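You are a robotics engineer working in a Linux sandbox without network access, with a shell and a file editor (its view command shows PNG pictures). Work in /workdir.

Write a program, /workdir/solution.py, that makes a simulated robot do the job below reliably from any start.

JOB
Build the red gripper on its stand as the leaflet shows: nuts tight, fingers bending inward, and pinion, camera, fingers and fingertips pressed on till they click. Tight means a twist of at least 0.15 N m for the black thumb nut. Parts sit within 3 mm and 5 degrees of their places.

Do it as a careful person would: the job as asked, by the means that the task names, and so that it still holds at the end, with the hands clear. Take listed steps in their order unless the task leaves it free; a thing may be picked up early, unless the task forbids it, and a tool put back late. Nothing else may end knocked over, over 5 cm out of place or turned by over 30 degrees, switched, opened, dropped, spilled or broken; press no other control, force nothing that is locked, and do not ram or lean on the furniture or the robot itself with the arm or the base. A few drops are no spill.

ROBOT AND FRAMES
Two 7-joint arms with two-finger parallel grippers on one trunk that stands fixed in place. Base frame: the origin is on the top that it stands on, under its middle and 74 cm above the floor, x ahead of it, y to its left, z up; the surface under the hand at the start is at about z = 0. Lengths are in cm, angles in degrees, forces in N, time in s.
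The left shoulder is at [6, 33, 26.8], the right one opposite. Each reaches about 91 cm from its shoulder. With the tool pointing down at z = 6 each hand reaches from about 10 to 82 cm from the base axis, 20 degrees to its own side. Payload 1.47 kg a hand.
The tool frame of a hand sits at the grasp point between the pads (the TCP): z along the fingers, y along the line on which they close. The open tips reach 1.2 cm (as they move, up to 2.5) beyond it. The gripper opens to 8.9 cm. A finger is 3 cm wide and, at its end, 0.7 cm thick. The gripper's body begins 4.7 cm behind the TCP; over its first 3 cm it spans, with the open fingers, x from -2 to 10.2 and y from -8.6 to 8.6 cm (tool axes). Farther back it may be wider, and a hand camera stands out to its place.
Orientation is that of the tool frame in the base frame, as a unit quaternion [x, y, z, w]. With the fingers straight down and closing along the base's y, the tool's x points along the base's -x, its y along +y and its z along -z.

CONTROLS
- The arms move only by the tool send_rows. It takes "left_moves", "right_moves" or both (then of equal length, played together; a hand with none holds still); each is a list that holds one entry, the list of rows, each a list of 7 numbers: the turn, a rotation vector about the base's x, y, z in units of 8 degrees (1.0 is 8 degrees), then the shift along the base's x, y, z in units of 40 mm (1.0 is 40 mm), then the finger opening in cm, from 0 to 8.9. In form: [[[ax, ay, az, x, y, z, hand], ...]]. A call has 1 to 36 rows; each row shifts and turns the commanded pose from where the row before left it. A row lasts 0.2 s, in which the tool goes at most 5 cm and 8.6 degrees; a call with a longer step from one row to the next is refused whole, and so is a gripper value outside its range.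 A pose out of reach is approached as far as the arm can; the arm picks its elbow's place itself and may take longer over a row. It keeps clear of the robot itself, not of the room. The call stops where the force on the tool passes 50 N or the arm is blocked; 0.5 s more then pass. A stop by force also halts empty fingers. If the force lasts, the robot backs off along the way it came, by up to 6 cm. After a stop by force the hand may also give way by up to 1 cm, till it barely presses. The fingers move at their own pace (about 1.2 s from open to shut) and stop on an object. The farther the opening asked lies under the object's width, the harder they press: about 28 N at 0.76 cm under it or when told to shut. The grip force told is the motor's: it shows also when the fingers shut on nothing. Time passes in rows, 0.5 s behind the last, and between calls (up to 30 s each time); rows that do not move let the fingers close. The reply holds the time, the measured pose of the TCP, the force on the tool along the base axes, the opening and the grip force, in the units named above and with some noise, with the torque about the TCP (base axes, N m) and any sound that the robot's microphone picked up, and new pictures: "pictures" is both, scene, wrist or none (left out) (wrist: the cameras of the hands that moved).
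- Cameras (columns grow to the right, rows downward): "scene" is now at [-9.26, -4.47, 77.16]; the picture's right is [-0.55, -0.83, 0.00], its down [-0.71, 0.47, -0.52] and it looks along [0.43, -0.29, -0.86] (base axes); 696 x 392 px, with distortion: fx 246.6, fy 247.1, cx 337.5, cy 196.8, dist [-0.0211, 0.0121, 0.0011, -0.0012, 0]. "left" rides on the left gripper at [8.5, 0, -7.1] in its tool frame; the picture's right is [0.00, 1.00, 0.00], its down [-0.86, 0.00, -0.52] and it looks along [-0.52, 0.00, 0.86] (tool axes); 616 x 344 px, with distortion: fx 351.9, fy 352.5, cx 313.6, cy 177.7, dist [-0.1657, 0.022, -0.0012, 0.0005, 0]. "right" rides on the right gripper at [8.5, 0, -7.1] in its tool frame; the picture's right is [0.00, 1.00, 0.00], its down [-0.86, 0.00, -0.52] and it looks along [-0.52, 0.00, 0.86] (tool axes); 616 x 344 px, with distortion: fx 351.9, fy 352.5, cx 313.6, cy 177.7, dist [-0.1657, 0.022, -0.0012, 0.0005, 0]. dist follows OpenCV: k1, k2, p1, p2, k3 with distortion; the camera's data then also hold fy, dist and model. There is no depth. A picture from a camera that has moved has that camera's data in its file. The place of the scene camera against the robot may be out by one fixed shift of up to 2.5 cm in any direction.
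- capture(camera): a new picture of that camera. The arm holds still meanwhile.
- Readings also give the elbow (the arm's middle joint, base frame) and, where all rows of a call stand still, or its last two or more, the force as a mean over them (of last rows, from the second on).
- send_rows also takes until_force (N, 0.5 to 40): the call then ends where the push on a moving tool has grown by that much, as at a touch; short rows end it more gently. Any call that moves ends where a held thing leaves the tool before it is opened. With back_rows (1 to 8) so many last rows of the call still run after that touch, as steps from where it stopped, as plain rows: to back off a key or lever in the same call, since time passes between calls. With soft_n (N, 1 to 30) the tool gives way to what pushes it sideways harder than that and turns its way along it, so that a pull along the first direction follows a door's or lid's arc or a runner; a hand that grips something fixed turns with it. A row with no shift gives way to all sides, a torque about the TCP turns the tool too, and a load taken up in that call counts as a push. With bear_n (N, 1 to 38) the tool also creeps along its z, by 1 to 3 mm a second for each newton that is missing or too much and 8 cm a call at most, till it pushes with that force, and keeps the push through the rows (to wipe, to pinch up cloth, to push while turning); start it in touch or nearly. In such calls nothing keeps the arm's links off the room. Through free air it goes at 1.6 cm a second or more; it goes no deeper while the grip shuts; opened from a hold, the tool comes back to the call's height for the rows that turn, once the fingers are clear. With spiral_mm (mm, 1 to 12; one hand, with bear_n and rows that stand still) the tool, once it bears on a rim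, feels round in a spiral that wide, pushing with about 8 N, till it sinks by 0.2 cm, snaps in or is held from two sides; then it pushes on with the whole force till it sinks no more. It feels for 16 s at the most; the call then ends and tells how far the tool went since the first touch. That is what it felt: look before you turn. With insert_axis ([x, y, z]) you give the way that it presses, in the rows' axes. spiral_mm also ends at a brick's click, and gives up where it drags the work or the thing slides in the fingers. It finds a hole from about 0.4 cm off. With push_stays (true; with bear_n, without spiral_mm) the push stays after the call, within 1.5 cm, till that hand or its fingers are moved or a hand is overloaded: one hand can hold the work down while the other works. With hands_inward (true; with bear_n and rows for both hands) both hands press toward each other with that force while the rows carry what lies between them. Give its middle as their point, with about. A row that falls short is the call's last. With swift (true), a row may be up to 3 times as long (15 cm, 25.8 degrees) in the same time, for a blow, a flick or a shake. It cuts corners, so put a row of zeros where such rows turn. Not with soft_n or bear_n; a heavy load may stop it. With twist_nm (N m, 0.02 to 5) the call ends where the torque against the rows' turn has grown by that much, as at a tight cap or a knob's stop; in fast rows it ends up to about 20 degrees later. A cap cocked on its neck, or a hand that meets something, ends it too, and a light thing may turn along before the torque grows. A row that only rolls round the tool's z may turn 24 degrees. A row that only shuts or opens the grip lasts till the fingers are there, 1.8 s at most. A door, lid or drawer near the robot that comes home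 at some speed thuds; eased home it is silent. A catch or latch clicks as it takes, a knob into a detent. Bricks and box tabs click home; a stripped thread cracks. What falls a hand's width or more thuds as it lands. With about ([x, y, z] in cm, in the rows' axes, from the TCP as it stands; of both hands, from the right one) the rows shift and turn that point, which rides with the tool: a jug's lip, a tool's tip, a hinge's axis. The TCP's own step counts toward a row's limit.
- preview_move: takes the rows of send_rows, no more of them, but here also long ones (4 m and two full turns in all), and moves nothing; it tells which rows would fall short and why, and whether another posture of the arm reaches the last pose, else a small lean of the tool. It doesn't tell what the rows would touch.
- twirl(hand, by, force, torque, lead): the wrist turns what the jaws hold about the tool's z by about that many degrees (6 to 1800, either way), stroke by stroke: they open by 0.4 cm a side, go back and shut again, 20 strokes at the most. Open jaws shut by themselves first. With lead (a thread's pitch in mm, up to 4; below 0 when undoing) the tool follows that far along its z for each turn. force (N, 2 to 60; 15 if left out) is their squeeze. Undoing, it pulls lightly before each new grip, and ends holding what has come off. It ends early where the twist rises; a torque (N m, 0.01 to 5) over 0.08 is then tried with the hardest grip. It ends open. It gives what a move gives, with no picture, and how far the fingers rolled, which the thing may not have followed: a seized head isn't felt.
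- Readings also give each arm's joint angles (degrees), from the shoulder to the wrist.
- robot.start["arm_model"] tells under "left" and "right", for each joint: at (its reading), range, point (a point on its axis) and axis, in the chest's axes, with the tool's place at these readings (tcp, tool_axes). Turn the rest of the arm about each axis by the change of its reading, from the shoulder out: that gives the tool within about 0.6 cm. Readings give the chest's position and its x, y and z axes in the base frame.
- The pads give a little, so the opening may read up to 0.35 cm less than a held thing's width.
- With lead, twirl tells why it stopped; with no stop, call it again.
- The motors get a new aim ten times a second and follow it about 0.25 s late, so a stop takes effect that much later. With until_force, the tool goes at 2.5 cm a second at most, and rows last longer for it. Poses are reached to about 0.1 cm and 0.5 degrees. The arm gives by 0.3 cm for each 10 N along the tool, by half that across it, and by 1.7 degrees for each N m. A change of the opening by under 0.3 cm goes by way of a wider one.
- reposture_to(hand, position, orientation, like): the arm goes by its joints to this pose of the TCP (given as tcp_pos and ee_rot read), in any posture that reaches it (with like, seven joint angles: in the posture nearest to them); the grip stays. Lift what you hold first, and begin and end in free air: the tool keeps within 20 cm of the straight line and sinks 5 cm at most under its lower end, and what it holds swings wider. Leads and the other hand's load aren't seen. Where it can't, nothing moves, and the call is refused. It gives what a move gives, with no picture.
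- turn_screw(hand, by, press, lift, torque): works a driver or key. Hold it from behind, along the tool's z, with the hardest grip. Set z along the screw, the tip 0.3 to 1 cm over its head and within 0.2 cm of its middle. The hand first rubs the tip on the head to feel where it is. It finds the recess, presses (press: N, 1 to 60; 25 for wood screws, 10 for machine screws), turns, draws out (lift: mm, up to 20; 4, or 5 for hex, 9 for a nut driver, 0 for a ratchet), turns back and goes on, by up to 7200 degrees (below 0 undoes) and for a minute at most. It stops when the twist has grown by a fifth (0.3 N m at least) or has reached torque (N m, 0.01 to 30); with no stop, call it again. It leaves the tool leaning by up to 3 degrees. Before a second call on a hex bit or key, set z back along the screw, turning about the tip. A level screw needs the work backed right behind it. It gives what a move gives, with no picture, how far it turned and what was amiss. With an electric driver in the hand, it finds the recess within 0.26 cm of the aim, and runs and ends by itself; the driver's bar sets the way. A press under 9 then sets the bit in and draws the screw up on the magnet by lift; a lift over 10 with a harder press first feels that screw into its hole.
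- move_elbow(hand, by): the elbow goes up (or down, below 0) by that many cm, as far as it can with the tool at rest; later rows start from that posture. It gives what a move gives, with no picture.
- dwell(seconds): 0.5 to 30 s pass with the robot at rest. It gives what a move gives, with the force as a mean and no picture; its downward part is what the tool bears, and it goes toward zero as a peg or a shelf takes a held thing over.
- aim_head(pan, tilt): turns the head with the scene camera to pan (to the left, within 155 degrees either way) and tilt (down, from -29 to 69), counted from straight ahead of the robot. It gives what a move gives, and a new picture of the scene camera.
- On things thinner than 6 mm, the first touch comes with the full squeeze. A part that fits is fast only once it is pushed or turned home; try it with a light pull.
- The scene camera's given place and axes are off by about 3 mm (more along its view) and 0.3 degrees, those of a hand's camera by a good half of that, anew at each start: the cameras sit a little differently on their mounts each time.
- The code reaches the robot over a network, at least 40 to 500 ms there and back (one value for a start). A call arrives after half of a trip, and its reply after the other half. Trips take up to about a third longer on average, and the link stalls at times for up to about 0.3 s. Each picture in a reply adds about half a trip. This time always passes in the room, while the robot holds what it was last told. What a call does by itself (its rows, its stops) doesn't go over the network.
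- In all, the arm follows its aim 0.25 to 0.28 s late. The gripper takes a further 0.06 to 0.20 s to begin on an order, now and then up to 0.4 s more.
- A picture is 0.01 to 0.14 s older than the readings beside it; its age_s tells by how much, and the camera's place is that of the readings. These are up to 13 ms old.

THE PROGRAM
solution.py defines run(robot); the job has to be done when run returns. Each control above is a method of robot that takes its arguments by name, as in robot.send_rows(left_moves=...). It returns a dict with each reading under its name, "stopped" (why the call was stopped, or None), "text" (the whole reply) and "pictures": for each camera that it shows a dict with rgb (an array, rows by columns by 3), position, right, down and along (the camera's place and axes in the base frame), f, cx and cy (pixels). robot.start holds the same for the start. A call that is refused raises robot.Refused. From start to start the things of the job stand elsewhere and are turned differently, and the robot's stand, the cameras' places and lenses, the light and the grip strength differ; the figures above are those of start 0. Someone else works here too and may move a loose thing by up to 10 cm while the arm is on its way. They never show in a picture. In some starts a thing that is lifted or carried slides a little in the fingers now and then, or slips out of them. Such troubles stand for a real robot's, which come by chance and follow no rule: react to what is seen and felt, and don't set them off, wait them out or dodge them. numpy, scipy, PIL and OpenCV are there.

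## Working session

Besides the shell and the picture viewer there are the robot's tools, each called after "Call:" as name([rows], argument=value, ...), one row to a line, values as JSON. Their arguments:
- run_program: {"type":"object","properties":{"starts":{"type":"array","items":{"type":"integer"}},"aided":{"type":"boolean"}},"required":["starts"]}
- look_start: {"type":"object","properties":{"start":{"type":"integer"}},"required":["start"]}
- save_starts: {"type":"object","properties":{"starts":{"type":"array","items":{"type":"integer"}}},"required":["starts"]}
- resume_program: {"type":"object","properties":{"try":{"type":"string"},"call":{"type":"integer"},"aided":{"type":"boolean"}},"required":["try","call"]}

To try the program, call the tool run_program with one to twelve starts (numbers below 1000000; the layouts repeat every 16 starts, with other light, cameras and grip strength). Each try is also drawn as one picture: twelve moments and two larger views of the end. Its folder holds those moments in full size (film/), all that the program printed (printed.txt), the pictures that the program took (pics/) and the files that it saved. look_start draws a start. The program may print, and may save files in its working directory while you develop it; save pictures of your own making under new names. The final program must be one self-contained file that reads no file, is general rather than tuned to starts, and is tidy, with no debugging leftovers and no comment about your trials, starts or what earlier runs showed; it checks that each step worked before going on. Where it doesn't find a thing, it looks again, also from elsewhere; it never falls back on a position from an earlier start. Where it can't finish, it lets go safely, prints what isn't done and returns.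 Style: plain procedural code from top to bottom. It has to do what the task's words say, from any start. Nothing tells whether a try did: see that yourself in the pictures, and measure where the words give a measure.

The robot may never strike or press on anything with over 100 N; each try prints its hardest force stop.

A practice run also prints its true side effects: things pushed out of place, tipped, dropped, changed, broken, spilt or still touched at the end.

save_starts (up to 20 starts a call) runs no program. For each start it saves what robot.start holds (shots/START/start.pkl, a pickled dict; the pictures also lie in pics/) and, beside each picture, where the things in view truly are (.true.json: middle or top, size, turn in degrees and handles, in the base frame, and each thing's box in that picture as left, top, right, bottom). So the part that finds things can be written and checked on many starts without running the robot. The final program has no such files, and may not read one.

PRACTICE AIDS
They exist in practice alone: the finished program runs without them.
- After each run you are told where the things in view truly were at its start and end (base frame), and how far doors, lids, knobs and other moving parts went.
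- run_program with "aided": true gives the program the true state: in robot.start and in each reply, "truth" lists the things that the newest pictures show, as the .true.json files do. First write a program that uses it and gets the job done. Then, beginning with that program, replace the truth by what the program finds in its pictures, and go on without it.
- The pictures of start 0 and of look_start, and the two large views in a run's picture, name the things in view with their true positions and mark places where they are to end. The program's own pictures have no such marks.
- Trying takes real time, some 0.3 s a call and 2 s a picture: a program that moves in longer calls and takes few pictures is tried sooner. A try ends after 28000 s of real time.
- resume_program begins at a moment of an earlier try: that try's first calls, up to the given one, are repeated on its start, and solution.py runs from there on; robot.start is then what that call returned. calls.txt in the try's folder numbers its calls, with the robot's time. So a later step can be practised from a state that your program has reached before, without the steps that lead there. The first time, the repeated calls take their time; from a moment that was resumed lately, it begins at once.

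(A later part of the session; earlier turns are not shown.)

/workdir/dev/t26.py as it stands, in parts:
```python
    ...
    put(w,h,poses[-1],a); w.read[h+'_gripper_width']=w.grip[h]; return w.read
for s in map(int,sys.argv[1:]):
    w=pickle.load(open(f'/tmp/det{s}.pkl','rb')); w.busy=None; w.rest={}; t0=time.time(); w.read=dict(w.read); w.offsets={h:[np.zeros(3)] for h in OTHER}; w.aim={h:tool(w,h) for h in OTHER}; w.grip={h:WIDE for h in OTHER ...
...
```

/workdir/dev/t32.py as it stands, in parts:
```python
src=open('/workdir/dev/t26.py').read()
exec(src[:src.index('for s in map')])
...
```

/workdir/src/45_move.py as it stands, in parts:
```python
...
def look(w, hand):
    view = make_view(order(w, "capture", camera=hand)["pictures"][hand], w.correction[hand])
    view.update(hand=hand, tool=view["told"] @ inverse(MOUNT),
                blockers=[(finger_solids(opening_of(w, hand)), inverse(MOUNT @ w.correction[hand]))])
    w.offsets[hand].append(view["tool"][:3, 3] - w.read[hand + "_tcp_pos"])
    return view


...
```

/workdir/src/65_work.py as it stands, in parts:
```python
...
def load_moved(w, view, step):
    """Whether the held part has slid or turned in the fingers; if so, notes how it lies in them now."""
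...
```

```bash
cd /workdir && cat src/55_find.py
```

```text
# ---------------------------------------------------------------- telling things from the bench

SCALE = 8

def shadow_of(solid, eye):
    """The outline on the bench that a solid covers as seen from the eye."""
    corners = solid.reshape(-1, 3)
    return eye[:2] + (corners[:, :2] - eye[:2]) * (eye[2] / np.maximum(eye[2] - corners[:, 2:], 0.3))


def paint(mask, low, scale, outlines):
    for outline in outlines:
        cv2.fillConvexPoly(mask, cv2.convexHull(np.int32((outline - low) * scale * 8)), 1, shift=3)
    return mask


def grown(mask, size):
    return cv2.dilate(np.uint8(mask), cv2.getStructuringElement(cv2.MORPH_ELLIPSE, (2 * size + 1, 2 * size + 1))) > 0


def smoothed(values, weight, size):
    """The local weighted mean, which falls back on the overall mean where there is little weight."""
    shrink = lambda a: cv2.GaussianBlur(cv2.resize(a, None, fx=0.25, fy=0.25, interpolation=cv2.INTER_AREA), (0, 0), size / 4)
    weight = np.float32(weight)
    total, mean = values * weight[..., None], np.average(values, axis=(0, 1), weights=weight + 1e-9)
    wide = (cv2.blur(shrink(total), (25, 25)) + 1e-3 * mean) / (cv2.blur(shrink(weight), (25, 25)) + 1e-3)[..., None]
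    return cv2.resize((shrink(total) + 0.03 * wide) / (shrink(weight) + 0.03)[..., None], values.shape[1::-1])


def open_bench(w, view, points):
    """Which of these points on the bench the view shows well enough, with nothing of the robot or the room before them."""
    eye, local = view["pose"][:3, 3], carry(inverse(view["pose"]), points)
    seen = (local[:, 2] > 0.5 * norm(local)) & on_bench(w, points, 1.2)
    for planes, pose in view["blockers"]:
        back = inverse(pose)
        seen[seen] = ~hidden(planes, carry(back, local[seen]), back[:3, 3], 0.22)
    seen[seen] = ~hidden([thing["planes"] for thing in w.fixed if thing["low"][2] < 40], points[seen], eye, 0.35)
    rays = (points - eye) / norm(points - eye)[:, None]
    for ball in view.get("arms", ()):
        seen &= (norm(np.cross(ball[:3] - eye, rays)) > ball[3]) | (rays @ (ball[:3] - eye) < 0)
    return seen


def morph(mask, how, size):
    return cv2.morphologyEx(np.uint8(mask), how, np.ones((size, size), np.uint8)) > 0


def lay_flat(w, view, scale=SCALE, spread=1.25):
    """The view as a map of the bench: each spot's shades against the bench's own, what stands out and what is seen."""
    eye, (height, width) = view["pose"][:3, 3], view["rgb"].shape[:2]
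    radius = max(spread * eye[2], 28)
    rim = on_level(view, [(u * width, v * height) for u in (0, 0.5, 1) for v in (0, 0.5, 1)], 0)[:, :2]
    low, high = np.maximum(rim.min(0), eye[:2] - radius), np.minimum(rim.max(0), eye[:2] + radius)
    x, y = np.meshgrid(*[np.arange(a, max(b, a + 8), 1 / scale) for a, b in zip(low, high)])
    points = np.dstack([x, y, 0 * x])
    spots, coarse = project(view, points), points[::3, ::3]
    seen = open_bench(w, view, coarse.reshape(-1, 3)).reshape(coarse.shape[:2]).repeat(3, 0).repeat(3, 1)[:len(x), :x.shape[1]]
    seen &= in_picture(view, spots, 1) & (norm(points[..., :2] - eye[:2]) < radius)
    built = [thing for thing in w.things if thing.get("built")]
    drift = stand_drift(w, view) if built else np.eye(4)
    covers = [outline for thing in built for outline in outlines_of(thing["kind"], drift @ thing["pose"], eye)]
    seen &= ~grown(paint(np.zeros(seen.shape, np.uint8), low, scale, covers), int(0.25 * scale))

    view["light"] = shades(view["rgb"], 0.45)[..., 0].copy()
    shade = sample(shades(view["rgb"], 0.8), spots)
    plain = seen & (np.abs(shade - w.bench_shade[view.get("hand")]) < [0.55, 0.09, 0.045]).all(-1)
    for size, limits in ((4, [0.25, 0.09, 0.045]), (1.5, [0.16, 0.07, 0.04]), (1, 9)):
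        ground = smoothed(shade, ~grown(~plain, 1), size * scale)
        plain = seen & (np.abs(shade - ground) < limits).all(-1)
    shade -= ground
    light, blue, green = sample(view["light"], spots) - ground[..., 0], shade[..., 1], shade[..., 2]
    hue = np.hypot(blue / np.where(blue > 0, 0.2, 0.115), green / 0.1)
    hue *= hue > 0.3 * cv2.dilate(hue, np.ones((5, 5), np.uint8))
    odd = seen & (np.hypot(light / np.where(light > 0, 0.22, 0.5), hue) > 1)

    across = carry(inverse(w.bench), points)[..., 1]
    pale = odd & (blue < -0.65) & (green > 0.1) & (light > -0.2)
    band = np.abs(across - w.stripe) < 2
    stripe = np.median(shade[band & pale], axis=0) if (band & pale).sum() > 12 * scale ** 2 else np.array([0.1, -1.1, 0.3])
    share = np.clip(shade @ stripe / (stripe @ stripe), 0, 1.12)
    painted = band & odd & (np.abs(shade - share[..., None] * stripe) < [0.27, 0.12, 0.08]).all(-1)
    painted &= grown(painted & (share > 0.6), 2)
    odd &= ~painted
    odd &= ~morph(grown(painted, 1), cv2.MORPH_OPEN, 7) | morph(odd, cv2.MORPH_OPEN, 3)
    odd = morph(morph(odd, cv2.MORPH_CLOSE, 3), cv2.MORPH_OPEN, 3)

    grey = (blue > -0.5) & (blue < 0.2) & (np.abs(green + 0.03) < 0.18)
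    tints = {"red": (blue < -0.55) & (green < 0.2 * blue), "green": (green > 0.14) & (blue > -1.5 * green),
             "yellow": (blue < -0.55) & (green > -0.08 * blue) & (green < -0.6 * blue),
             "purple": (green < -0.15) & (blue > -0.1), "grey": grey, "dark": grey & (light < -0.2)}
    return dict(view=view, low=low, scale=scale, points=points, seen=seen, bare=seen & ~odd & ~painted, odd=odd,
                painted=painted & ~odd, tints=tints, pale=across[pale],
                blockers=[(SHAPES[thing["kind"]]["planes"], drift @ thing["pose"]) for thing in built])


def stand_drift(w, view):
    """The small shift between the stand's known place and where this view shows it."""
    if clear_sight(w, view, carry(w.stand["pose"], STAND["solids"][0][1])).sum() < 2:
        return np.eye(4)
    pose, support = fit_standing([view], STAND, w.stand["pose"], built_blockers(w, w.stand), (0.2, 0.2, 0.2), (4, 2, 1.5))
    return pose @ inverse(w.stand["pose"]) if support > 0.4 else np.eye(4)


def on_map(flat, layer, points):
    spots = (points[..., :2] - flat["low"]) * flat["scale"]
    inside = ((spots >= 0) & (spots < flat["seen"].shape[::-1])).all(-1)
    return inside & (sample(np.uint8(layer) * 255, spots) > 127)


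def learn_bench(w, views):
    """The bench's colour in each hand's camera, and where its painted line runs, so that neither is taken for a thing."""
    for hand in OTHER:
        pictures = [view["rgb"] for view in views if view["hand"] == hand] + [w.robot.start["pictures"][hand]["rgb"]]
        shade = np.vstack([shades(rgb, 1.5)[::4, ::4].reshape(-1, 3) for rgb in pictures])
        w.bench_shade[hand] = np.median(shade[shade[:, 1] >= np.percentile(shade[:, 1], 75)], axis=0)
    across = np.concatenate([lay_flat(w, view, 3)["pale"] for view in views])
    counts, edges = np.histogram(across, np.arange(w.bounds[0, 1], w.bounds[1, 1], 0.25))
    w.stripe = edges[np.convolve(counts, np.ones(7), "same").argmax()] + 0.125


def covered_map(w, layers):
    """A map in the bench's frame: 1 where something covers the bench, -1 where a picture shows it bare, else 0."""
    x, y = np.meshgrid(np.arange(-170, 170, 0.5), np.arange(w.bounds[0, 1], w.bounds[1, 1] + 12, 0.5))
    points, covered = carry(w.bench, np.dstack([x, y, 0 * x])), np.zeros(x.shape, np.float32)
    for flats in layers:
        covered[np.any([on_map(flat, flat["odd"], points) for flat in flats], axis=0)] = 1
        covered[np.any([on_map(flat, flat["bare"] | flat["painted"], points) for flat in flats], axis=0)] = -1
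    return points, covered


def covered_rectangles(w, points, covered, length, depth, yaws, count):
    """The poses of the rectangles of this size that fit the covered patches best, with the share that is covered."""
    grid = np.dstack([*np.mgrid[-26:26.1:0.5, -26:26.1:0.5][::-1], np.zeros((105, 105))])
    scores = []
    for yaw in yaws:
        outside = (np.abs(carry(frame(yaw=-yaw), grid)[..., :2]) - [length / 2, depth / 2]).max(-1)
        total = lambda layer, mask: cv2.filter2D(np.float32(layer), -1, np.float32(mask), borderType=cv2.BORDER_CONSTANT)
        scores.append((total(np.minimum(covered, 3 * covered), outside < 0)
                       + total(covered < 0, (outside > 0) & (outside < 2))) / (outside < 0).sum())
    score, turn = np.max(scores, axis=0), np.argmax(scores, axis=0)
    for _ in range(count):
        best = np.unravel_index(score.argmax(), score.shape)
        yield frame(*points[best], yaw_of(w.bench) + yaws[turn[best]]), score[best]
        score[norm(points - points[best]) < 0.8 * length] = -9


def find_leaflets(w, views):
    flats = [lay_flat(w, view, 4, 1.6) for view in views]
    points, covered = covered_map(w, [[lay_flat(w, view, 2, 2.2) for view in w.overviews], flats])
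    for pose, share in covered_rectangles(w, points, covered, 42.6, 18.6, np.arange(-30, 31, 1.5), 3):
        if share > 0.5:
            pose = fit_standing(views, LEAFLET, pose @ frame(y=-9.3), spread=(1, 1, 2), reaches=(9, 6, 4))[0]
            w.fixed.append(obstacle(LEAFLET["solids"][0], pose))


def find_stand(w, views):
    """The pose of the gripper's stand, or None."""
    points, covered = covered_map(w, [[lay_flat(w, view, 4, 1.4) for view in views]])
    best, most = None, 0.55
    for pose, share in covered_rectangles(w, points, covered, 17.2, 11.3, np.arange(-90, 90, 3.0), 4):
        corners = carry(pose, STAND["solids"][0][1])
        nearest = sorted(views, key=lambda view: (-clear_sight(w, view, corners).sum(), norm(view["pose"][:3, 3] - pose[:3, 3])))
        for view, turn in [(view, turn) for view in nearest[:2] for turn in (0, 180)]:
            found, support = fit_standing([view], STAND, pose @ frame(yaw=turn), reaches=(8, 6, 4, 3, 2, 1.5))
            if share > 0.3 and support > most:
                best, most = found, support
    return best


def resting_poses(kind):
    """The ways in which a part can lie on the bench, upright first."""
    corners, poses = SHAPES[kind]["corners"], [np.eye(4)]
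    middle = corners.mean(0) * [1, 1, 0] + [0, 0, SHAPES[kind]["points"][:, 2].mean()]
    for plane in faces(corners):
        down, base = plane[:3], corners[np.abs(corners @ plane[:3] + plane[3]) < 0.02]
        pose = np.eye(4)
        pose[:3, :3] = Rotation.align_vectors([[0, 0, -1]], [down])[0].as_matrix()
        pose[2, 3] = -plane[3]
        outline = cv2.convexHull(np.float32(carry(pose, base)[:, :2]))
        steady = cv2.pointPolygonTest(outline, tuple(map(float, carry(pose, middle)[:2])), True) > (-0.1 if kind in ROUND else 0.1)
        alike = [-known[2, :3] for known in poses]
        if kind in TWO_WAY:
            alike += [known * [-1, -1, 1] for known in alike]
        if kind in REVERSIBLE:
            alike += [-known for known in alike]
        if steady and all(abs(down[2] - known[2]) > 0.08 if kind in ROUND else down @ known < 0.97 for known in alike):
            poses.append(pose)
    return poses


RESTS = {kind: resting_poses(kind) for kind in TINTS}


def outlines_of(kind, pose, eye):
    return [shadow_of(carry(pose, solid), eye) for solid in SHAPES[kind]["solids"]]


def middle_of(kind, pose):
    corners = SHAPES[kind]["corners"]
    return carry(pose, (corners.min(0) + corners.max(0)) / 2)


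def sure_outlines(kind, pose, eye):
    """The outlines that are sure to stand out; a sleeve's sides mirror the bench."""
    if kind == "sleeve" and abs(pose[2, 2]) > 0.99:
        return [shadow_of(max(carry(pose, SHAPES[kind]["solids"][0]), key=lambda end: end[0, 2]), eye)]
    return outlines_of(kind, pose, eye)


def likeness(patch, kind, pose):
    """How well the part's outline at this pose agrees with the patch of the map."""
    sure, whole = (paint(np.zeros(patch["blob"].shape, np.uint8), patch["low"], SCALE, outlines(kind, pose, patch["eye"])) > 0
                   for outlines in (sure_outlines, outlines_of))
    shown = sure & ~patch["unseen"]
    if shown.sum() < max(0.4 * sure.sum(), 10):
        return 0.0
    spill = (patch["blob"] & grown(whole, 7) & ~grown(whole, 2)).sum()
    return patch[kind][shown].sum() / (shown.sum() + 1.5 * spill) * (shown.sum() / sure.sum()) ** 0.5


def placings(patch, kind, rest):
    """The few poses of a part, resting in this way, that cover the patch best."""
    upright = rest[2, 2] > 0.99
    yaws = [0] if kind in ROUND and abs(rest[2, 2]) > 0.99 else range(0, 180 if upright and kind in TWO_WAY else 360, 10)
    spot, found = np.argwhere(patch["blob"]).mean(0)[::-1] / SCALE + patch["low"], []
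    for yaw in yaws:
        pose = frame(yaw=yaw) @ rest
        middle = middle_of(kind, pose)
        shrink = 1 - middle[2] / patch["eye"][2]
        pose = frame(*(patch["eye"][:2] + (spot - patch["eye"][:2]) * shrink - middle[:2])) @ pose
        outlines = sure_outlines(kind, pose, patch["eye"])
        shrink = 1 - (2 * middle[2] if kind == "sleeve" else middle[2]) / patch["eye"][2]
        low, high = np.vstack(outlines).min(0) - 0.8, np.vstack(outlines).max(0) + 0.8
        size = np.int32((high - low) * SCALE)[::-1]
        if (size > patch["blob"].shape).any():
            return []
        mask = paint(np.zeros(size, np.uint8), low, SCALE, outlines)
        score = (cv2.matchTemplate(patch[kind], np.float32(mask), cv2.TM_CCORR)
                 - 0.5 * cv2.matchTemplate(np.float32(patch["blob"]), np.float32(grown(mask, 5) & ~grown(mask, 1)), cv2.TM_CCORR)) / mask.sum()
        best, at = cv2.minMaxLoc(score)[1::2]
        found.append((best, frame(*((patch["low"] + np.array(at) / SCALE - low) * shrink)) @ pose))
    peaks = []
    for (before, _), (score, pose), (after, _) in zip(found[-1:] + found, found, found[1:] + found[:1]):
        if score >= max(before, after):
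            middle = middle_of(kind, pose)[:2]
            peaks.append((score, frame(*middle, 0, 5 * (after - before) / (2 * score - before - after + 1e-6)) @ frame(*-middle) @ pose))
    peaks.sort(key=lambda pair: -pair[0])
    return [pose for score, pose in peaks[:4] if score > max(0.3, peaks[0][0] - 0.15)]


def markings(flat, kind, pose):
    """Above 0 where the picture shows the marks that set this part apart from others of its size, below 0 where not."""
    view, eye = flat["view"], flat["view"]["pose"][:3, 3]
    light = lambda points: sample(view["light"], project(view, carry(pose, points)))
    tinted = lambda tint, points: on_map(flat, flat["tints"][tint], shadow_of(carry(pose, points), eye)).mean()
    if pose[2, 2] < 0.99:
        return 0.0
    steps = [(np.median(light(first)) - np.median(light(second)), low, high) for first, second, low, high in CONTRASTS.get(kind, ())]
    if kind == "sleeve" and tinted("grey", ring(0.5, 2.19)) < 0.5:
        return -0.6
    if steps:
        return 0.2 * (kind == "camera") - sum(min(0.6, 4 * max(0, low - step, step - high)) for step, low, high in steps)
    if kind == "pinion":
        teeth = np.abs(np.fft.rfft(light(loop(circle(0.96, corners=96), 0.86))))[16:25].max() / 48
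        return min(0.25, 3 * teeth - 0.1)
    if kind == "driver":
        fins = np.abs(np.fft.rfft(light(np.linspace([0, -1.6, 3.16], [0, 1.6, 3.16], 48))))[7:10].max() / 24
        sides = max(tinted("green", np.linspace([x, -1.4, 1.2], [x, 1.4, 1.2], 9)) for x in (-0.58, 0.58))
        return min(0.25, 3 * fins + 0.7 * sides - 0.2) - tinted("green", np.linspace([0, -1.4, 3.16], [0, 1.4, 3.16], 9))
    if kind == "servo":
        return -0.3 * (tinted("dark", loop(rectangle(-1.5, 0, -0.7, 0.7), 3.36)) < 1)
    return 0.0


def name_blob(flat, blob, kinds, tipped):
    """The part that explains this blob best, or None."""
    rows, columns = np.nonzero(blob)
    area, margin = len(rows) / SCALE ** 2, int((2.5 + 0.35 * np.sqrt(len(rows)) / SCALE) * SCALE)
    corner = np.array([columns.min(), rows.min()]) - margin
    cut = lambda layer: np.pad(layer, margin)[rows.min():rows.max() + 2 * margin, columns.min():columns.max() + 2 * margin]
    patch = dict(blob=cut(blob), unseen=~cut(flat["bare"] | flat["odd"]), low=flat["low"] + corner / SCALE, eye=flat["view"]["pose"][:3, 3])
    sharpness = flat["view"]["focal"][0] / norm(flat["points"][blob].mean(0) - patch["eye"])
    best, scores = None, {}
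    for kind in kinds:
        tinted = np.any([flat["tints"][tint] for tint in TINTS[kind]], axis=0)
        size = np.sort(np.ptp(SHAPES[kind]["corners"], axis=0))
        if tinted[blob].mean() < 0.25 or not 0.2 * size[0] * size[1] < area < 7 * size[1] * size[2] + 6:
            continue
        patch[kind] = np.float32(cut(np.where(flat["odd"], np.where(blob & tinted, 1, 0.1), 0)
                                     + flat["bare"] * (-0.3 if kind in ("sleeve", "driver") else -1)))
        for rest in RESTS[kind] if kind in tipped else RESTS[kind][:1]:
            for pose in placings(patch, kind, rest):
                if likeness(patch, kind, pose) < 0.3:
                    continue
                pose, support = fit_standing([flat["view"]], SHAPES[kind], pose, flat["blockers"], reaches=np.maximum([0.3 * sharpness, 0.15 * sharpness, 0, 0], [3, 2, 1.5, 1.5]))
                agreement = likeness(patch, kind, pose)
                marks = markings(flat, kind, pose)
                score = 0.5 * agreement + support + marks - 0.08 * (rest[2, 2] < 0.99)
                scores[kind] = max(score, scores.get(kind, 0))
                if best is None or score > best["score"]:
                    best = dict(kind=kind, pose=pose, scores=scores, score=score, agreement=agreement, support=support, sharpness=sharpness, marks=marks)
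    return best


def cover_of(flat, kind, pose):
    """The spots of the map that a part at this pose covers."""
    outlines = outlines_of(kind, pose, flat["view"]["pose"][:3, 3])
    return paint(np.zeros(flat["odd"].shape, np.uint8), flat["low"], flat["scale"], outlines) > 0


def parts_in(flat, tipped=()):
    """The parts that this map shows."""
    found, left = [], flat["odd"].copy()
    for _ in range(3):
        count, labels = cv2.connectedComponents(np.uint8(grown(left, 2) | flat["painted"] & grown(left, 7)))
        for label in range(1, count):
            blob = (labels == label) & left
            part = name_blob(flat, blob, TINTS, tipped) if blob.sum() > 0.7 * SCALE ** 2 else None
            if part and part["score"] > 0.85 and part["support"] > 0.4:
                left &= ~grown(cover_of(flat, part["kind"], part["pose"]), 4)
                found.append(part)
            else:
                left &= ~blob
        left = morph(left, cv2.MORPH_OPEN, 5)
    return found


# ---------------------------------------------------------------- keeping track of what is where

GRID = np.dstack([*np.mgrid[-80:110:0.5, -120:120:0.5], np.zeros((380, 480))])


def add_thing(w, thing):
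    thing["obstacles"] = [obstacle(solid, thing["pose"]) for solid in SHAPES[thing["kind"]]["solids"]]
    w.things = [other for other in w.things if other is not thing] + [thing]
    return thing


def forget(w, thing):
    w.things = [other for other in w.things if other is not thing]


def note_clutter(w, flat):
    """Marks on the ground map where the bench is bare (-1) and where something unnamed stands (1)."""
    named = np.any([cover_of(flat, thing["kind"], thing["pose"]) for thing in w.things], axis=0)
    strange = morph(flat["odd"] & ~grown(named, 5), cv2.MORPH_OPEN, 5)
    count, labels = cv2.connectedComponents(np.uint8(on_map(flat, strange, GRID)))
    for label in range(1, count):
        blob = labels == label
        w.ground[blob & (w.ground == 0) if (w.ground[blob] > 0).any() else blob] = 1
    w.ground[on_map(flat, (flat["bare"] | flat["painted"]) & ~grown(strange, 1) | named, GRID)] = -1
    count, labels, stats = cv2.connectedComponentsWithStats(np.uint8(w.ground > 0))[:3]
    w.clutter = []
    for label in np.flatnonzero(stats[1:, cv2.CC_STAT_AREA] > 2) + 1:
        middle, size, yaw = cv2.minAreaRect(np.float32(GRID[labels == label][:, :2]))
        length, width = np.array(size) / 2 + 0.4
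        w.clutter.append(obstacle(box(-length, length, -width, width, 0, min(10, 2.4 * min(length, width))), frame(*middle, 0, yaw)))


def follow(w, flat, thing):
    """The known part as this view shows it, fitted from its known pose."""
    view, kind = flat["view"], thing["kind"]
    sharpness = view["focal"][0] / norm(thing["pose"][:3, 3] - view["pose"][:3, 3])
    blockers = flat["blockers"] + [(SHAPES[other["kind"]]["planes"], other["pose"]) for other in w.things if other is not thing
                                   and not other.get("built") and norm(other["pose"][:3, 3] - thing["pose"][:3, 3]) < 10]
    pose, support = max((fit_standing([view], SHAPES[kind], thing["pose"], blockers, (1, 1, 10), (reach * sharpness, 4, 3, 2, 1.5))
                         for reach in (0.25, 0.5)), key=lambda pair: pair[1])
    marks = markings(flat, kind, pose)
    if kind in ("sleeve", "servo") or thing["sharpness"] > 11:
        marks = max(marks, 0.3 * marks)
    return dict(kind=kind, pose=pose, support=support, marks=marks, agreement=0.7, score=0.35 + support + marks,
                scores={kind: 0.35 + support + marks}, sharpness=sharpness)


def notice(w, view):
    """Brings the list of loose things up to date with this view; returns the parts that it shows."""
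    flat, found = lay_flat(w, view), []
    for thing in [thing for thing in w.things if not thing.get("built")]:
        cover, corners = cover_of(flat, thing["kind"], thing["pose"]), carry(thing["pose"], SHAPES[thing["kind"]]["corners"])
        if not cover.any() or clear_sight(w, view, corners).mean() < 0.6:
            continue
        if flat["odd"][cover].mean() < 0.15 and (flat["bare"] | flat["painted"])[cover].mean() > 0.6:
            forget(w, thing)
            w.hints.append((thing["kind"], thing["pose"][:3, 3]))
        elif norm(thing["pose"][:3, 3] - view["pose"][:3, 3]) < 25:
            found.append(follow(w, flat, thing))
    found = [part for part in found if part["score"] > 0.8] + parts_in(flat, w.tipped)
    for part in found:
        part["merit"] = part["score"] + 0.025 * min(part["sharpness"], 20)
        inside = carry(part["pose"], SHAPES[part["kind"]]["points"]) * [1, 1, 0.3] + [0, 0, 0.2]
        rivals = [thing for thing in w.things if not thing.get("built")
                  and (norm((middle_of(thing["kind"], thing["pose"]) - middle_of(part["kind"], part["pose"]))[:2]) < 1.4
                       or (depth_in([solid["planes"] for solid in thing["obstacles"]], inside) < 0).mean() > 0.2)]
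        stale = lambda thing: part["sharpness"] > 14 and thing["kind"] == part["kind"] and all(thing is not new for new in found)
        if all(stale(thing) or part["merit"] > thing["merit"] for thing in rivals):
            for thing in rivals:
                forget(w, thing)
            add_thing(w, part)
    note_clutter(w, flat)
    return [part for part in found if any(part is thing for thing in w.things)]
```

```bash
cd /workdir && cat src/60_grasp.py; python3 - <<'E'
s=open('/workdir/dev/t26.py').read()
s=s.replace("for s in map(int","def look(w,h): return None\ndef load_moved(w,v,s): return False\nfor s in map(int")
open('/workdir/dev/t26.py','w').write(s)
E
timeout 500 python3 dev/t26.py 6 15 2>&1 | tail
```

```text
# ---------------------------------------------------------------- choosing a grip and a stance

# The pinches of each part: the axis along which the fingers close, the width, the patch that they touch (the x and y of
# its middle, half its length, its bottom and top) and a cost. Those that cost 5 or more serve only to move a part about.
PINCHES = {
    "driver": [(0, 1.16, 0, 0, 1.68, 1.85, 3.16, 0), (1, 3.36, 0, 0, 0.58, 1.85, 3.16, 2)],
    "servo": [(1, 2.16, 0, 0, 1.98, 1.85, 3.36, 0), (0, 3.96, 0, 0, 1.08, 1.85, 3.36, 2)],
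    "sleeve": [(1, 1.38, 0, 0, 0, 0.5, 2.19, 0)],
    "deck": [(1, 5.0, 0, 0, 1.5, 0.2, 1.56, 0), (1, 7.8, 6.15, 0, 0.45, 0.15, 0.6, 7), (1, 7.8, -6.15, 0, 0.45, 0.15, 0.6, 7)],
    "pinion": [(1, 2.0, 0, 0, 0, 0.28, 0.86, 0)],
    "slider": [(1, 1.18, 0, 0, 0.59, 1.15, 3.02, 0), (0, 1.18, 0, 0, 0.59, 1.15, 3.02, 3),
               (1, 2.9, 0, -0.65, 0.9, 0.15, 0.86, 5), (1, 1.14, 3.5, -1.53, 1.0, 0.15, 0.86, 6)],
    "cover": [(1, 5.0, 0, 0, 1.5, 0.15, 0.79, 0), (1, 7.8, 6.15, 0, 0.45, 0.15, 0.79, 7), (1, 7.8, -6.15, 0, 0.45, 0.15, 0.79, 7)],
    "nut": [(1, 2.0, 0, 0, 0, 0.8, 1.96, 0)],
    "camera": [(1, 2.14, 0, 0, 0, 0.4, 1.32, 0)],
    "finger": [(1, 2.16, 0, 0, 1.08, 0.45, 1.77, 0), (1, 1.36, 1.11, 0, 0.39, 4.55, 5.7, 5), (0, 0.78, 1.11, 0, 0.68, 4.55, 5.7, 5)],
    "fingertip": [(0, 1.48, 0, 0, 1.03, 0.3, 1.98, 0), (1, 2.06, 0, 0, 0.74, 0.3, 1.98, 0)],
}
# The grips that are tried, first the plain ones and then all: leans, shifts along the pads, lifts, and the slack of the fingers.
TIERS = [((0, 15, -15), (0,), (0,), 1.0), ((0, 15, -15, 30, -30, -36, 45, 58), (0, 0.45, -0.45, 0.9, -0.9), (0, 0.7), 0.6)]


def tilt_of(pose):
    return np.degrees(np.arccos(np.clip(pose[2, 2], -1, 1)))


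def pad_floor(grip, width):
    """The height of the fingertips' lowest corner."""
    return carry(grip, [[-1.55, 0, tip_reach(width)], [1.55, 0, tip_reach(width)]])[:, 2].min()


def grips_on(kind, pose, leans, shifts, lifts):
    """Tool poses that grip the part at this pose; those with the same key hold it alike."""
    own, grips = [obstacle(solid, pose) for solid in SHAPES[kind]["solids"]], []
    spinning = kind in ROUND and abs(pose[2, 2]) > 0.9
    for number, (axis, width, x, y, half, bottom, top, cost) in enumerate(PINCHES[kind]):
        closing = np.cross(pose[:3, 2], [0, 0, 1]) if kind in ROUND and not spinning else pose[:3, axis]
        if abs(closing[2]) > 0.2:
            continue
        patch = carry(pose, [[x + along * axis, y + along * (1 - axis), z]
                             for along in np.linspace(-half, half, 5) for z in np.linspace(bottom, top, 9)])
        floor, tip, found = max(0.15, patch[:, 2].min() * (pose[2, 2] > 0.99)), tip_reach(width), []
        for turn, lean, shift, lift in product((0,) if spinning else (0, 180), leans, shifts, lifts):
            grip = (frame(*patch.mean(0), np.degrees(np.arctan2(-closing[0], closing[1])) + turn) @ DOWN
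                    @ nudge(turn=(0, lean, 0)) @ frame(1.8 * np.sin(np.radians(lean)) + shift, 0, -tip))
            grip = raised(grip, max(floor, patch[:, 2].min() - 1.0) + lift - pad_floor(grip, width))
            inside = carry(inverse(grip), patch)
            bite = np.minimum(1.5 - np.abs(inside[:, 0]), tip - inside[:, 2]).max()
            if bite > 0.25:
                found.append(dict(pose=grip, width=width, point=carry(inverse(pose), patch.mean(0)),
                                  key=(number, 0 if kind in TWO_WAY and tilt_of(pose) < 8 and not x else turn, lean, shift, lift),
                                  cost=cost + abs(lean) / 6 + 1.5 * abs(shift) + lift + 0.5 / bite))
        if found:
            free = gaps(placed_balls(np.array([grip["pose"] for grip in found]), hand_balls(width + 0.4)), own) > 0.05
            grips += [grip for grip, clear in zip(found, free) if clear]
    spins = [frame(*pose[:2, 3], 0, yaw) @ frame(*-pose[:2, 3]) for yaw in range(0, 360, 15 if spinning else 360)]
    return [dict(grip, pose=spin @ grip["pose"]) for grip in grips for spin in spins]


def backed(poses, distance, slant):
    """The tool drawn back from these poses: straight up, or with slant up a little and then along its own axis."""
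    up = min(distance, 0.9) if slant else distance
    return raised(poses, up) @ frame(z=up - distance)


def stances(w, hand, grips, skip=None, rise=7.0, slack=1.0, slant=False):
    """The ways in which this arm can come down to these grips, the easiest first."""
    obstacles, found = surroundings(w, skip), []
    grips = [grip for grip in grips if norm(carry(grip["pose"], [0, 0, -28])[:2] - SHOULDERS[hand]) < 74]
    for width in {grip["width"] for grip in grips}:
        chosen, balls = [grip for grip in grips if grip["width"] == width], hand_balls(width + slack)
        poses = np.array([grip["pose"] for grip in chosen])
        room_behind = lambda poses, distance: room_for_hand(w, hand, backed(poses, distance, slant), balls, obstacles)
        room = room_behind(poses, 0)
        for distance in (0.9, 1.8, 3, 5, rise):
            if distance <= rise and (room > 0.08).any():
                room[room > 0.08] = np.minimum(room[room > 0.08], room_behind(poses[room > 0.08], distance))
        live = np.flatnonzero(room > 0.08)
        if not len(live):
            continue
        rises, lofty = rise + np.array([0, 2, 4, 7, 11]), np.zeros((5, len(poses)))
        lofty[:, live] = np.minimum.accumulate([room_behind(poses[live], distance) > 0.08 for distance in rises])
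        lofty[:, live] *= np.minimum([room_behind(poses[live], distance) for distance in rises], 2.0)
        rises = rises[(lofty - 0.03 * rises[:, None]).argmax(0)]
        tops = np.array([backed(pose, distance, slant) for pose, distance in zip(poses, rises)])
        for style, penalty in STYLES:
            if not len(live):
                break
            low, low_spare = postures(w, hand, poses[live], style)
            high, high_spare = postures(w, hand, tops[live], seed=low)
            spare = np.minimum(low_spare, high_spare)
            clear = np.minimum(room_for_arm(w, hand, low, obstacles), room_for_arm(w, hand, high, obstacles))
            good = (spare > 3) & (clear > 0.8)
            for k, index in zip(np.flatnonzero(good), live[good]):
                cost = (chosen[index]["cost"] + penalty + 1 / (room[index] + 0.1) + 12 / spare[k] + 1 / clear[k]
                        + 2 * (2 - lofty[:, index].max()) + max(0, low[k, 0] - 50) / 8)
                found.append(dict(chosen[index], hand=hand, cost=cost, room=room[index], slack=slack, angles=low[k],
                                  rise=rises[index], slant=slant, top=tops[index], top_angles=high[k]))
            live = live[~good]
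    return sorted(found, key=lambda stance: stance["cost"] + effort(w, stance))


def effort(w, stance):
    """The cost of getting to a stance; high where the arm has failed at a posture like it."""
    hand, angles = stance["hand"], stance["top_angles"]
    misses = [np.abs(angles - failed) for other, failed in w.shunned if other == hand]
    failures = sum((miss[:6].max() < 15) + (miss.max() < 25) for miss in misses)
    return np.abs((angles - joints(w, hand)) * [1, 1, 1, 1, 1, 1, 0.4]).max() / 100 + (hand != w.busy) + 4 * failures


def mounting_costs(w, step, tier):
    """For each hand and way of holding the part, how hard it is to put it in."""
    if tier not in step["costs"]:
        leans, shifts, lifts, slack = TIERS[tier]
        centred = step["kind"] == "nut"
        grips = grips_on(step["kind"], goal_of(step), (0,) if centred else leans[:3], (0,) if centred else shifts, lifts)
        grips, costs = [grip for grip in grips if PINCHES[step["kind"]][grip["key"][0]][-1] < 5], {}
        for hand in OTHER:
            for stance in stances(w, hand, grips, rise=step["depth"] + 3, slack=0.7):
                costs[hand, stance["key"]] = min(stance["cost"], costs.get((hand, stance["key"]), 99))
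        step["costs"][tier] = costs
    return step["costs"][tier]


def symmetries(kind):
    spins = [frame(yaw=yaw) for yaw in range(0, 360, 15 if kind in ROUND else 180 if kind in TWO_WAY else 360)]
    flip = frame(z=SHAPES[kind]["corners"][:, 2].max()) @ DOWN
    return spins + [spin @ flip for spin in spins if kind in REVERSIBLE]


def setting(kind, in_hand, width, overhang=0.35):
    """The most upright way to put the held part on the bench: the part's resting pose and the tool's, or None.

    The fingertips may reach below the part by overhang."""
    for rest in sorted(RESTS[kind], key=tilt_of):
        grips = rest @ np.array(symmetries(kind)) @ inverse(in_hand)
        grips = grips[(np.abs(grips[:, 2, 1]) < 0.15) & (grips[:, 2, 2] < 0) & (grips[:, 2, 0] > -0.6) & (grips[:, 2, 0] < 0.88)]
        grip = max(grips, key=lambda grip: min(pad_floor(grip, width), 0.1) - abs(grip[2, 1]), default=None)
        if grip is not None and pad_floor(grip, width) > -overhang:
            return rest, raised(grip, max(0, 0.1 - pad_floor(grip, width)))
    return None


def plan_pick(w, step, thing, near=None):
    """The best stance in which to take this part, or None. It is direct if the part can be put in as it is then held;
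    otherwise the part has to be set down elsewhere first, and more upright if it has tipped over."""
    kind, pose, best, tilts = thing["kind"], thing["pose"], None, {}
    for tier, (leans, shifts, lifts, slack) in enumerate(TIERS):
        grips = [grip for grip in grips_on(kind, pose, leans, shifts, lifts) if near is None
                 or norm(grip["pose"][:3, 3] - near["pose"][:3, 3]) < 2 and norm(turn_between(grip["pose"], near["pose"])) < 12]
        costs = mounting_costs(w, step, tier)
        for stance in [stance for hand in ([near["hand"]] if near else OTHER)
                       for stance in stances(w, hand, grips, thing, slack=slack, slant=True)]:
            key = stance["key"]
            if key not in tilts:
                way = setting(kind, inverse(stance["pose"]) @ pose, stance["width"])
                tilts[key] = tilt_of(way[0]) if way else np.inf
            mounting = costs.get((stance["hand"], key), np.inf) if tilt_of(pose) < 8 else np.inf
            moving = min(costs.values(), default=20) + 7 + tilts[key] / 4 + 2 * step["moves"]
            stance.update(direct=mounting < moving, tilt=tilts[key], total=stance["cost"] + effort(w, stance) + min(mounting, moving))
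            if stance["total"] < (best["total"] if best else np.inf):
                best = stance
        if best and best["direct"] and best["total"] < 10:
            break
    return best


def plan_push(w, thing):
    """The best stance from which the side of the shut fingers can push this part to where it has more room, or None."""
    corners, obstacles, pushes = carry(thing["pose"], SHAPES[thing["kind"]]["corners"]), surroundings(w, thing), []
    middle, tip = middle_of(thing["kind"], thing["pose"]), tip_reach(0)
    for yaw in range(0, 360, 10):
        way = frame(yaw=yaw)[:3, 0]
        room = gaps(np.array([np.c_[corners + gone * way, np.zeros(len(corners))] for gone in range(9)]), obstacles)
        room, spot = room[:room.argmax() + 1], middle + way * (((corners - middle) @ way).min() - 2)
        if room.min() > min(0.3, room[0] - 0.1) and room[-1] > room[0] + 0.8:
            for turn, lean, inset in product((0, 180), (0, 45, -45, 52, -52), (0.55, 0.2)):
                pose = frame(*spot[:2], 0, yaw + turn) @ DOWN @ nudge(turn=(lean, 0, 0)) @ frame(z=inset - tip)
                pose = raised(pose, 0.17 + 0.7 * abs(pose[2, 1]) - carry(pose, [0, 0, tip])[2])
                pushes.append(dict(pose=pose, width=0, shove=(len(room) - 0.6) * way, cost=-4 * room[-1] - 10 * inset))
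    options = [stance for hand in OTHER for stance in stances(w, hand, pushes, thing, slack=0, slant=True)]
    for stance in sorted(options, key=lambda stance: stance["cost"] + effort(w, stance)):
        path = [nudge(share * stance["shove"]) @ pose for share in np.linspace(0, 1, 5) for pose in (stance["pose"], stance["top"])]
        if room_for_hand(w, stance["hand"], path, hand_balls(0), obstacles).min() > 0.08:
            return stance
    return None


def goal_of(step):
    """Where the part belongs; a slider midway between its rail and the pinion."""
    base = step["base"]["pose"]
    aside = carry(inverse(base), step["beside"]["pose"][:3, 3])[1] / 2 if "beside" in step else 0
    return base @ frame(y=aside) @ step["offset"]


def place_of(step):
    """Where the leaflet has the part, counted from the stand alone."""
    return place_of(step["base"]) @ step["offset"] if "base" in step else step["pose"]


def leaflet_steps(stand):
    """The leaflet's steps: each part, what it goes onto and where, and how far it slides on."""
    def step(kind, base, offset, depth, **more):
        slack = 0.8 if kind == "nut" else 0.55 * depth if kind in CLICKING else 0.35
        return dict(kind=kind, base=base, offset=offset, depth=depth, slack=slack, costs={}, slides=0, moves=0, removals=0, **more)

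    servo = step("servo", stand, frame(-1, 0, HOUSING_TOP - 1.4), 1.4)
    deck = step("deck", stand, frame(z=DECK_BOTTOM), STUD_TOP - DECK_BOTTOM)
    pinion = step("pinion", servo, frame(1, 0, DECK_FLOOR - HOUSING_TOP + 1.4), 0.8)
    sliders = [step("slider", deck, frame(yaw=yaw) @ frame(-3.5, 0, DECK_FLOOR - DECK_BOTTOM), 1.0, beside=pinion) for yaw in (0, 180)]
    cover = step("cover", stand, frame(z=COVER_BOTTOM), 2.05)
    fingers = [step("finger", slider, frame(z=COVER_TOP + 0.14 - DECK_FLOOR), 1.14) for slider in sliders]
    return [step("driver", stand, frame(3.6, 0, HOUSING_TOP - 1.4), 1.4), servo,
            *[step("sleeve", stand, frame(x, y, HOUSING_TOP), STUD_TOP - HOUSING_TOP) for x, y in STUDS],
            deck, pinion, *sliders, cover,
            *[step("nut", stand, frame(x, y, COVER_TOP), STUD_TOP - COVER_TOP) for x, y in STUDS],
            step("camera", cover, frame(z=0.79), 0.64), *fingers,
            *[step("fingertip", finger, frame(1.11, 0, 4.37), 1.33) for finger in fingers]]
6: [-100.   -3.] [-100.   -3.] servo[ 16 -25][l J1=76 J5=18 (-15, 0, 0) r1.6 18] RE-sleeve[ 7 -4][r J1=73 J5=55 (-30, 0, 0) r0.5 24] nut[ 21 -39][r J1=18 J5=172 (0, 0, 0) r1.9 15] RE-fingertip[ 11 -41][r J1=-80 J5=10 (-36, 0.9, 0) r0.4 22] 127 moves 30s
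15: [-100.   -3.] [ 20. -21.] sleeve[14 22][r J1=82 J5=0 (0, 0, 0) r1.0 15] cover[ 19 -25][l J1=78 J5=0 (0, -0.9, 0) r0.4 17] RE-nut[-6 -6][r J1=109 J5=-48 (-15, 0, 0) r0.7 25] 129 moves 36s
```

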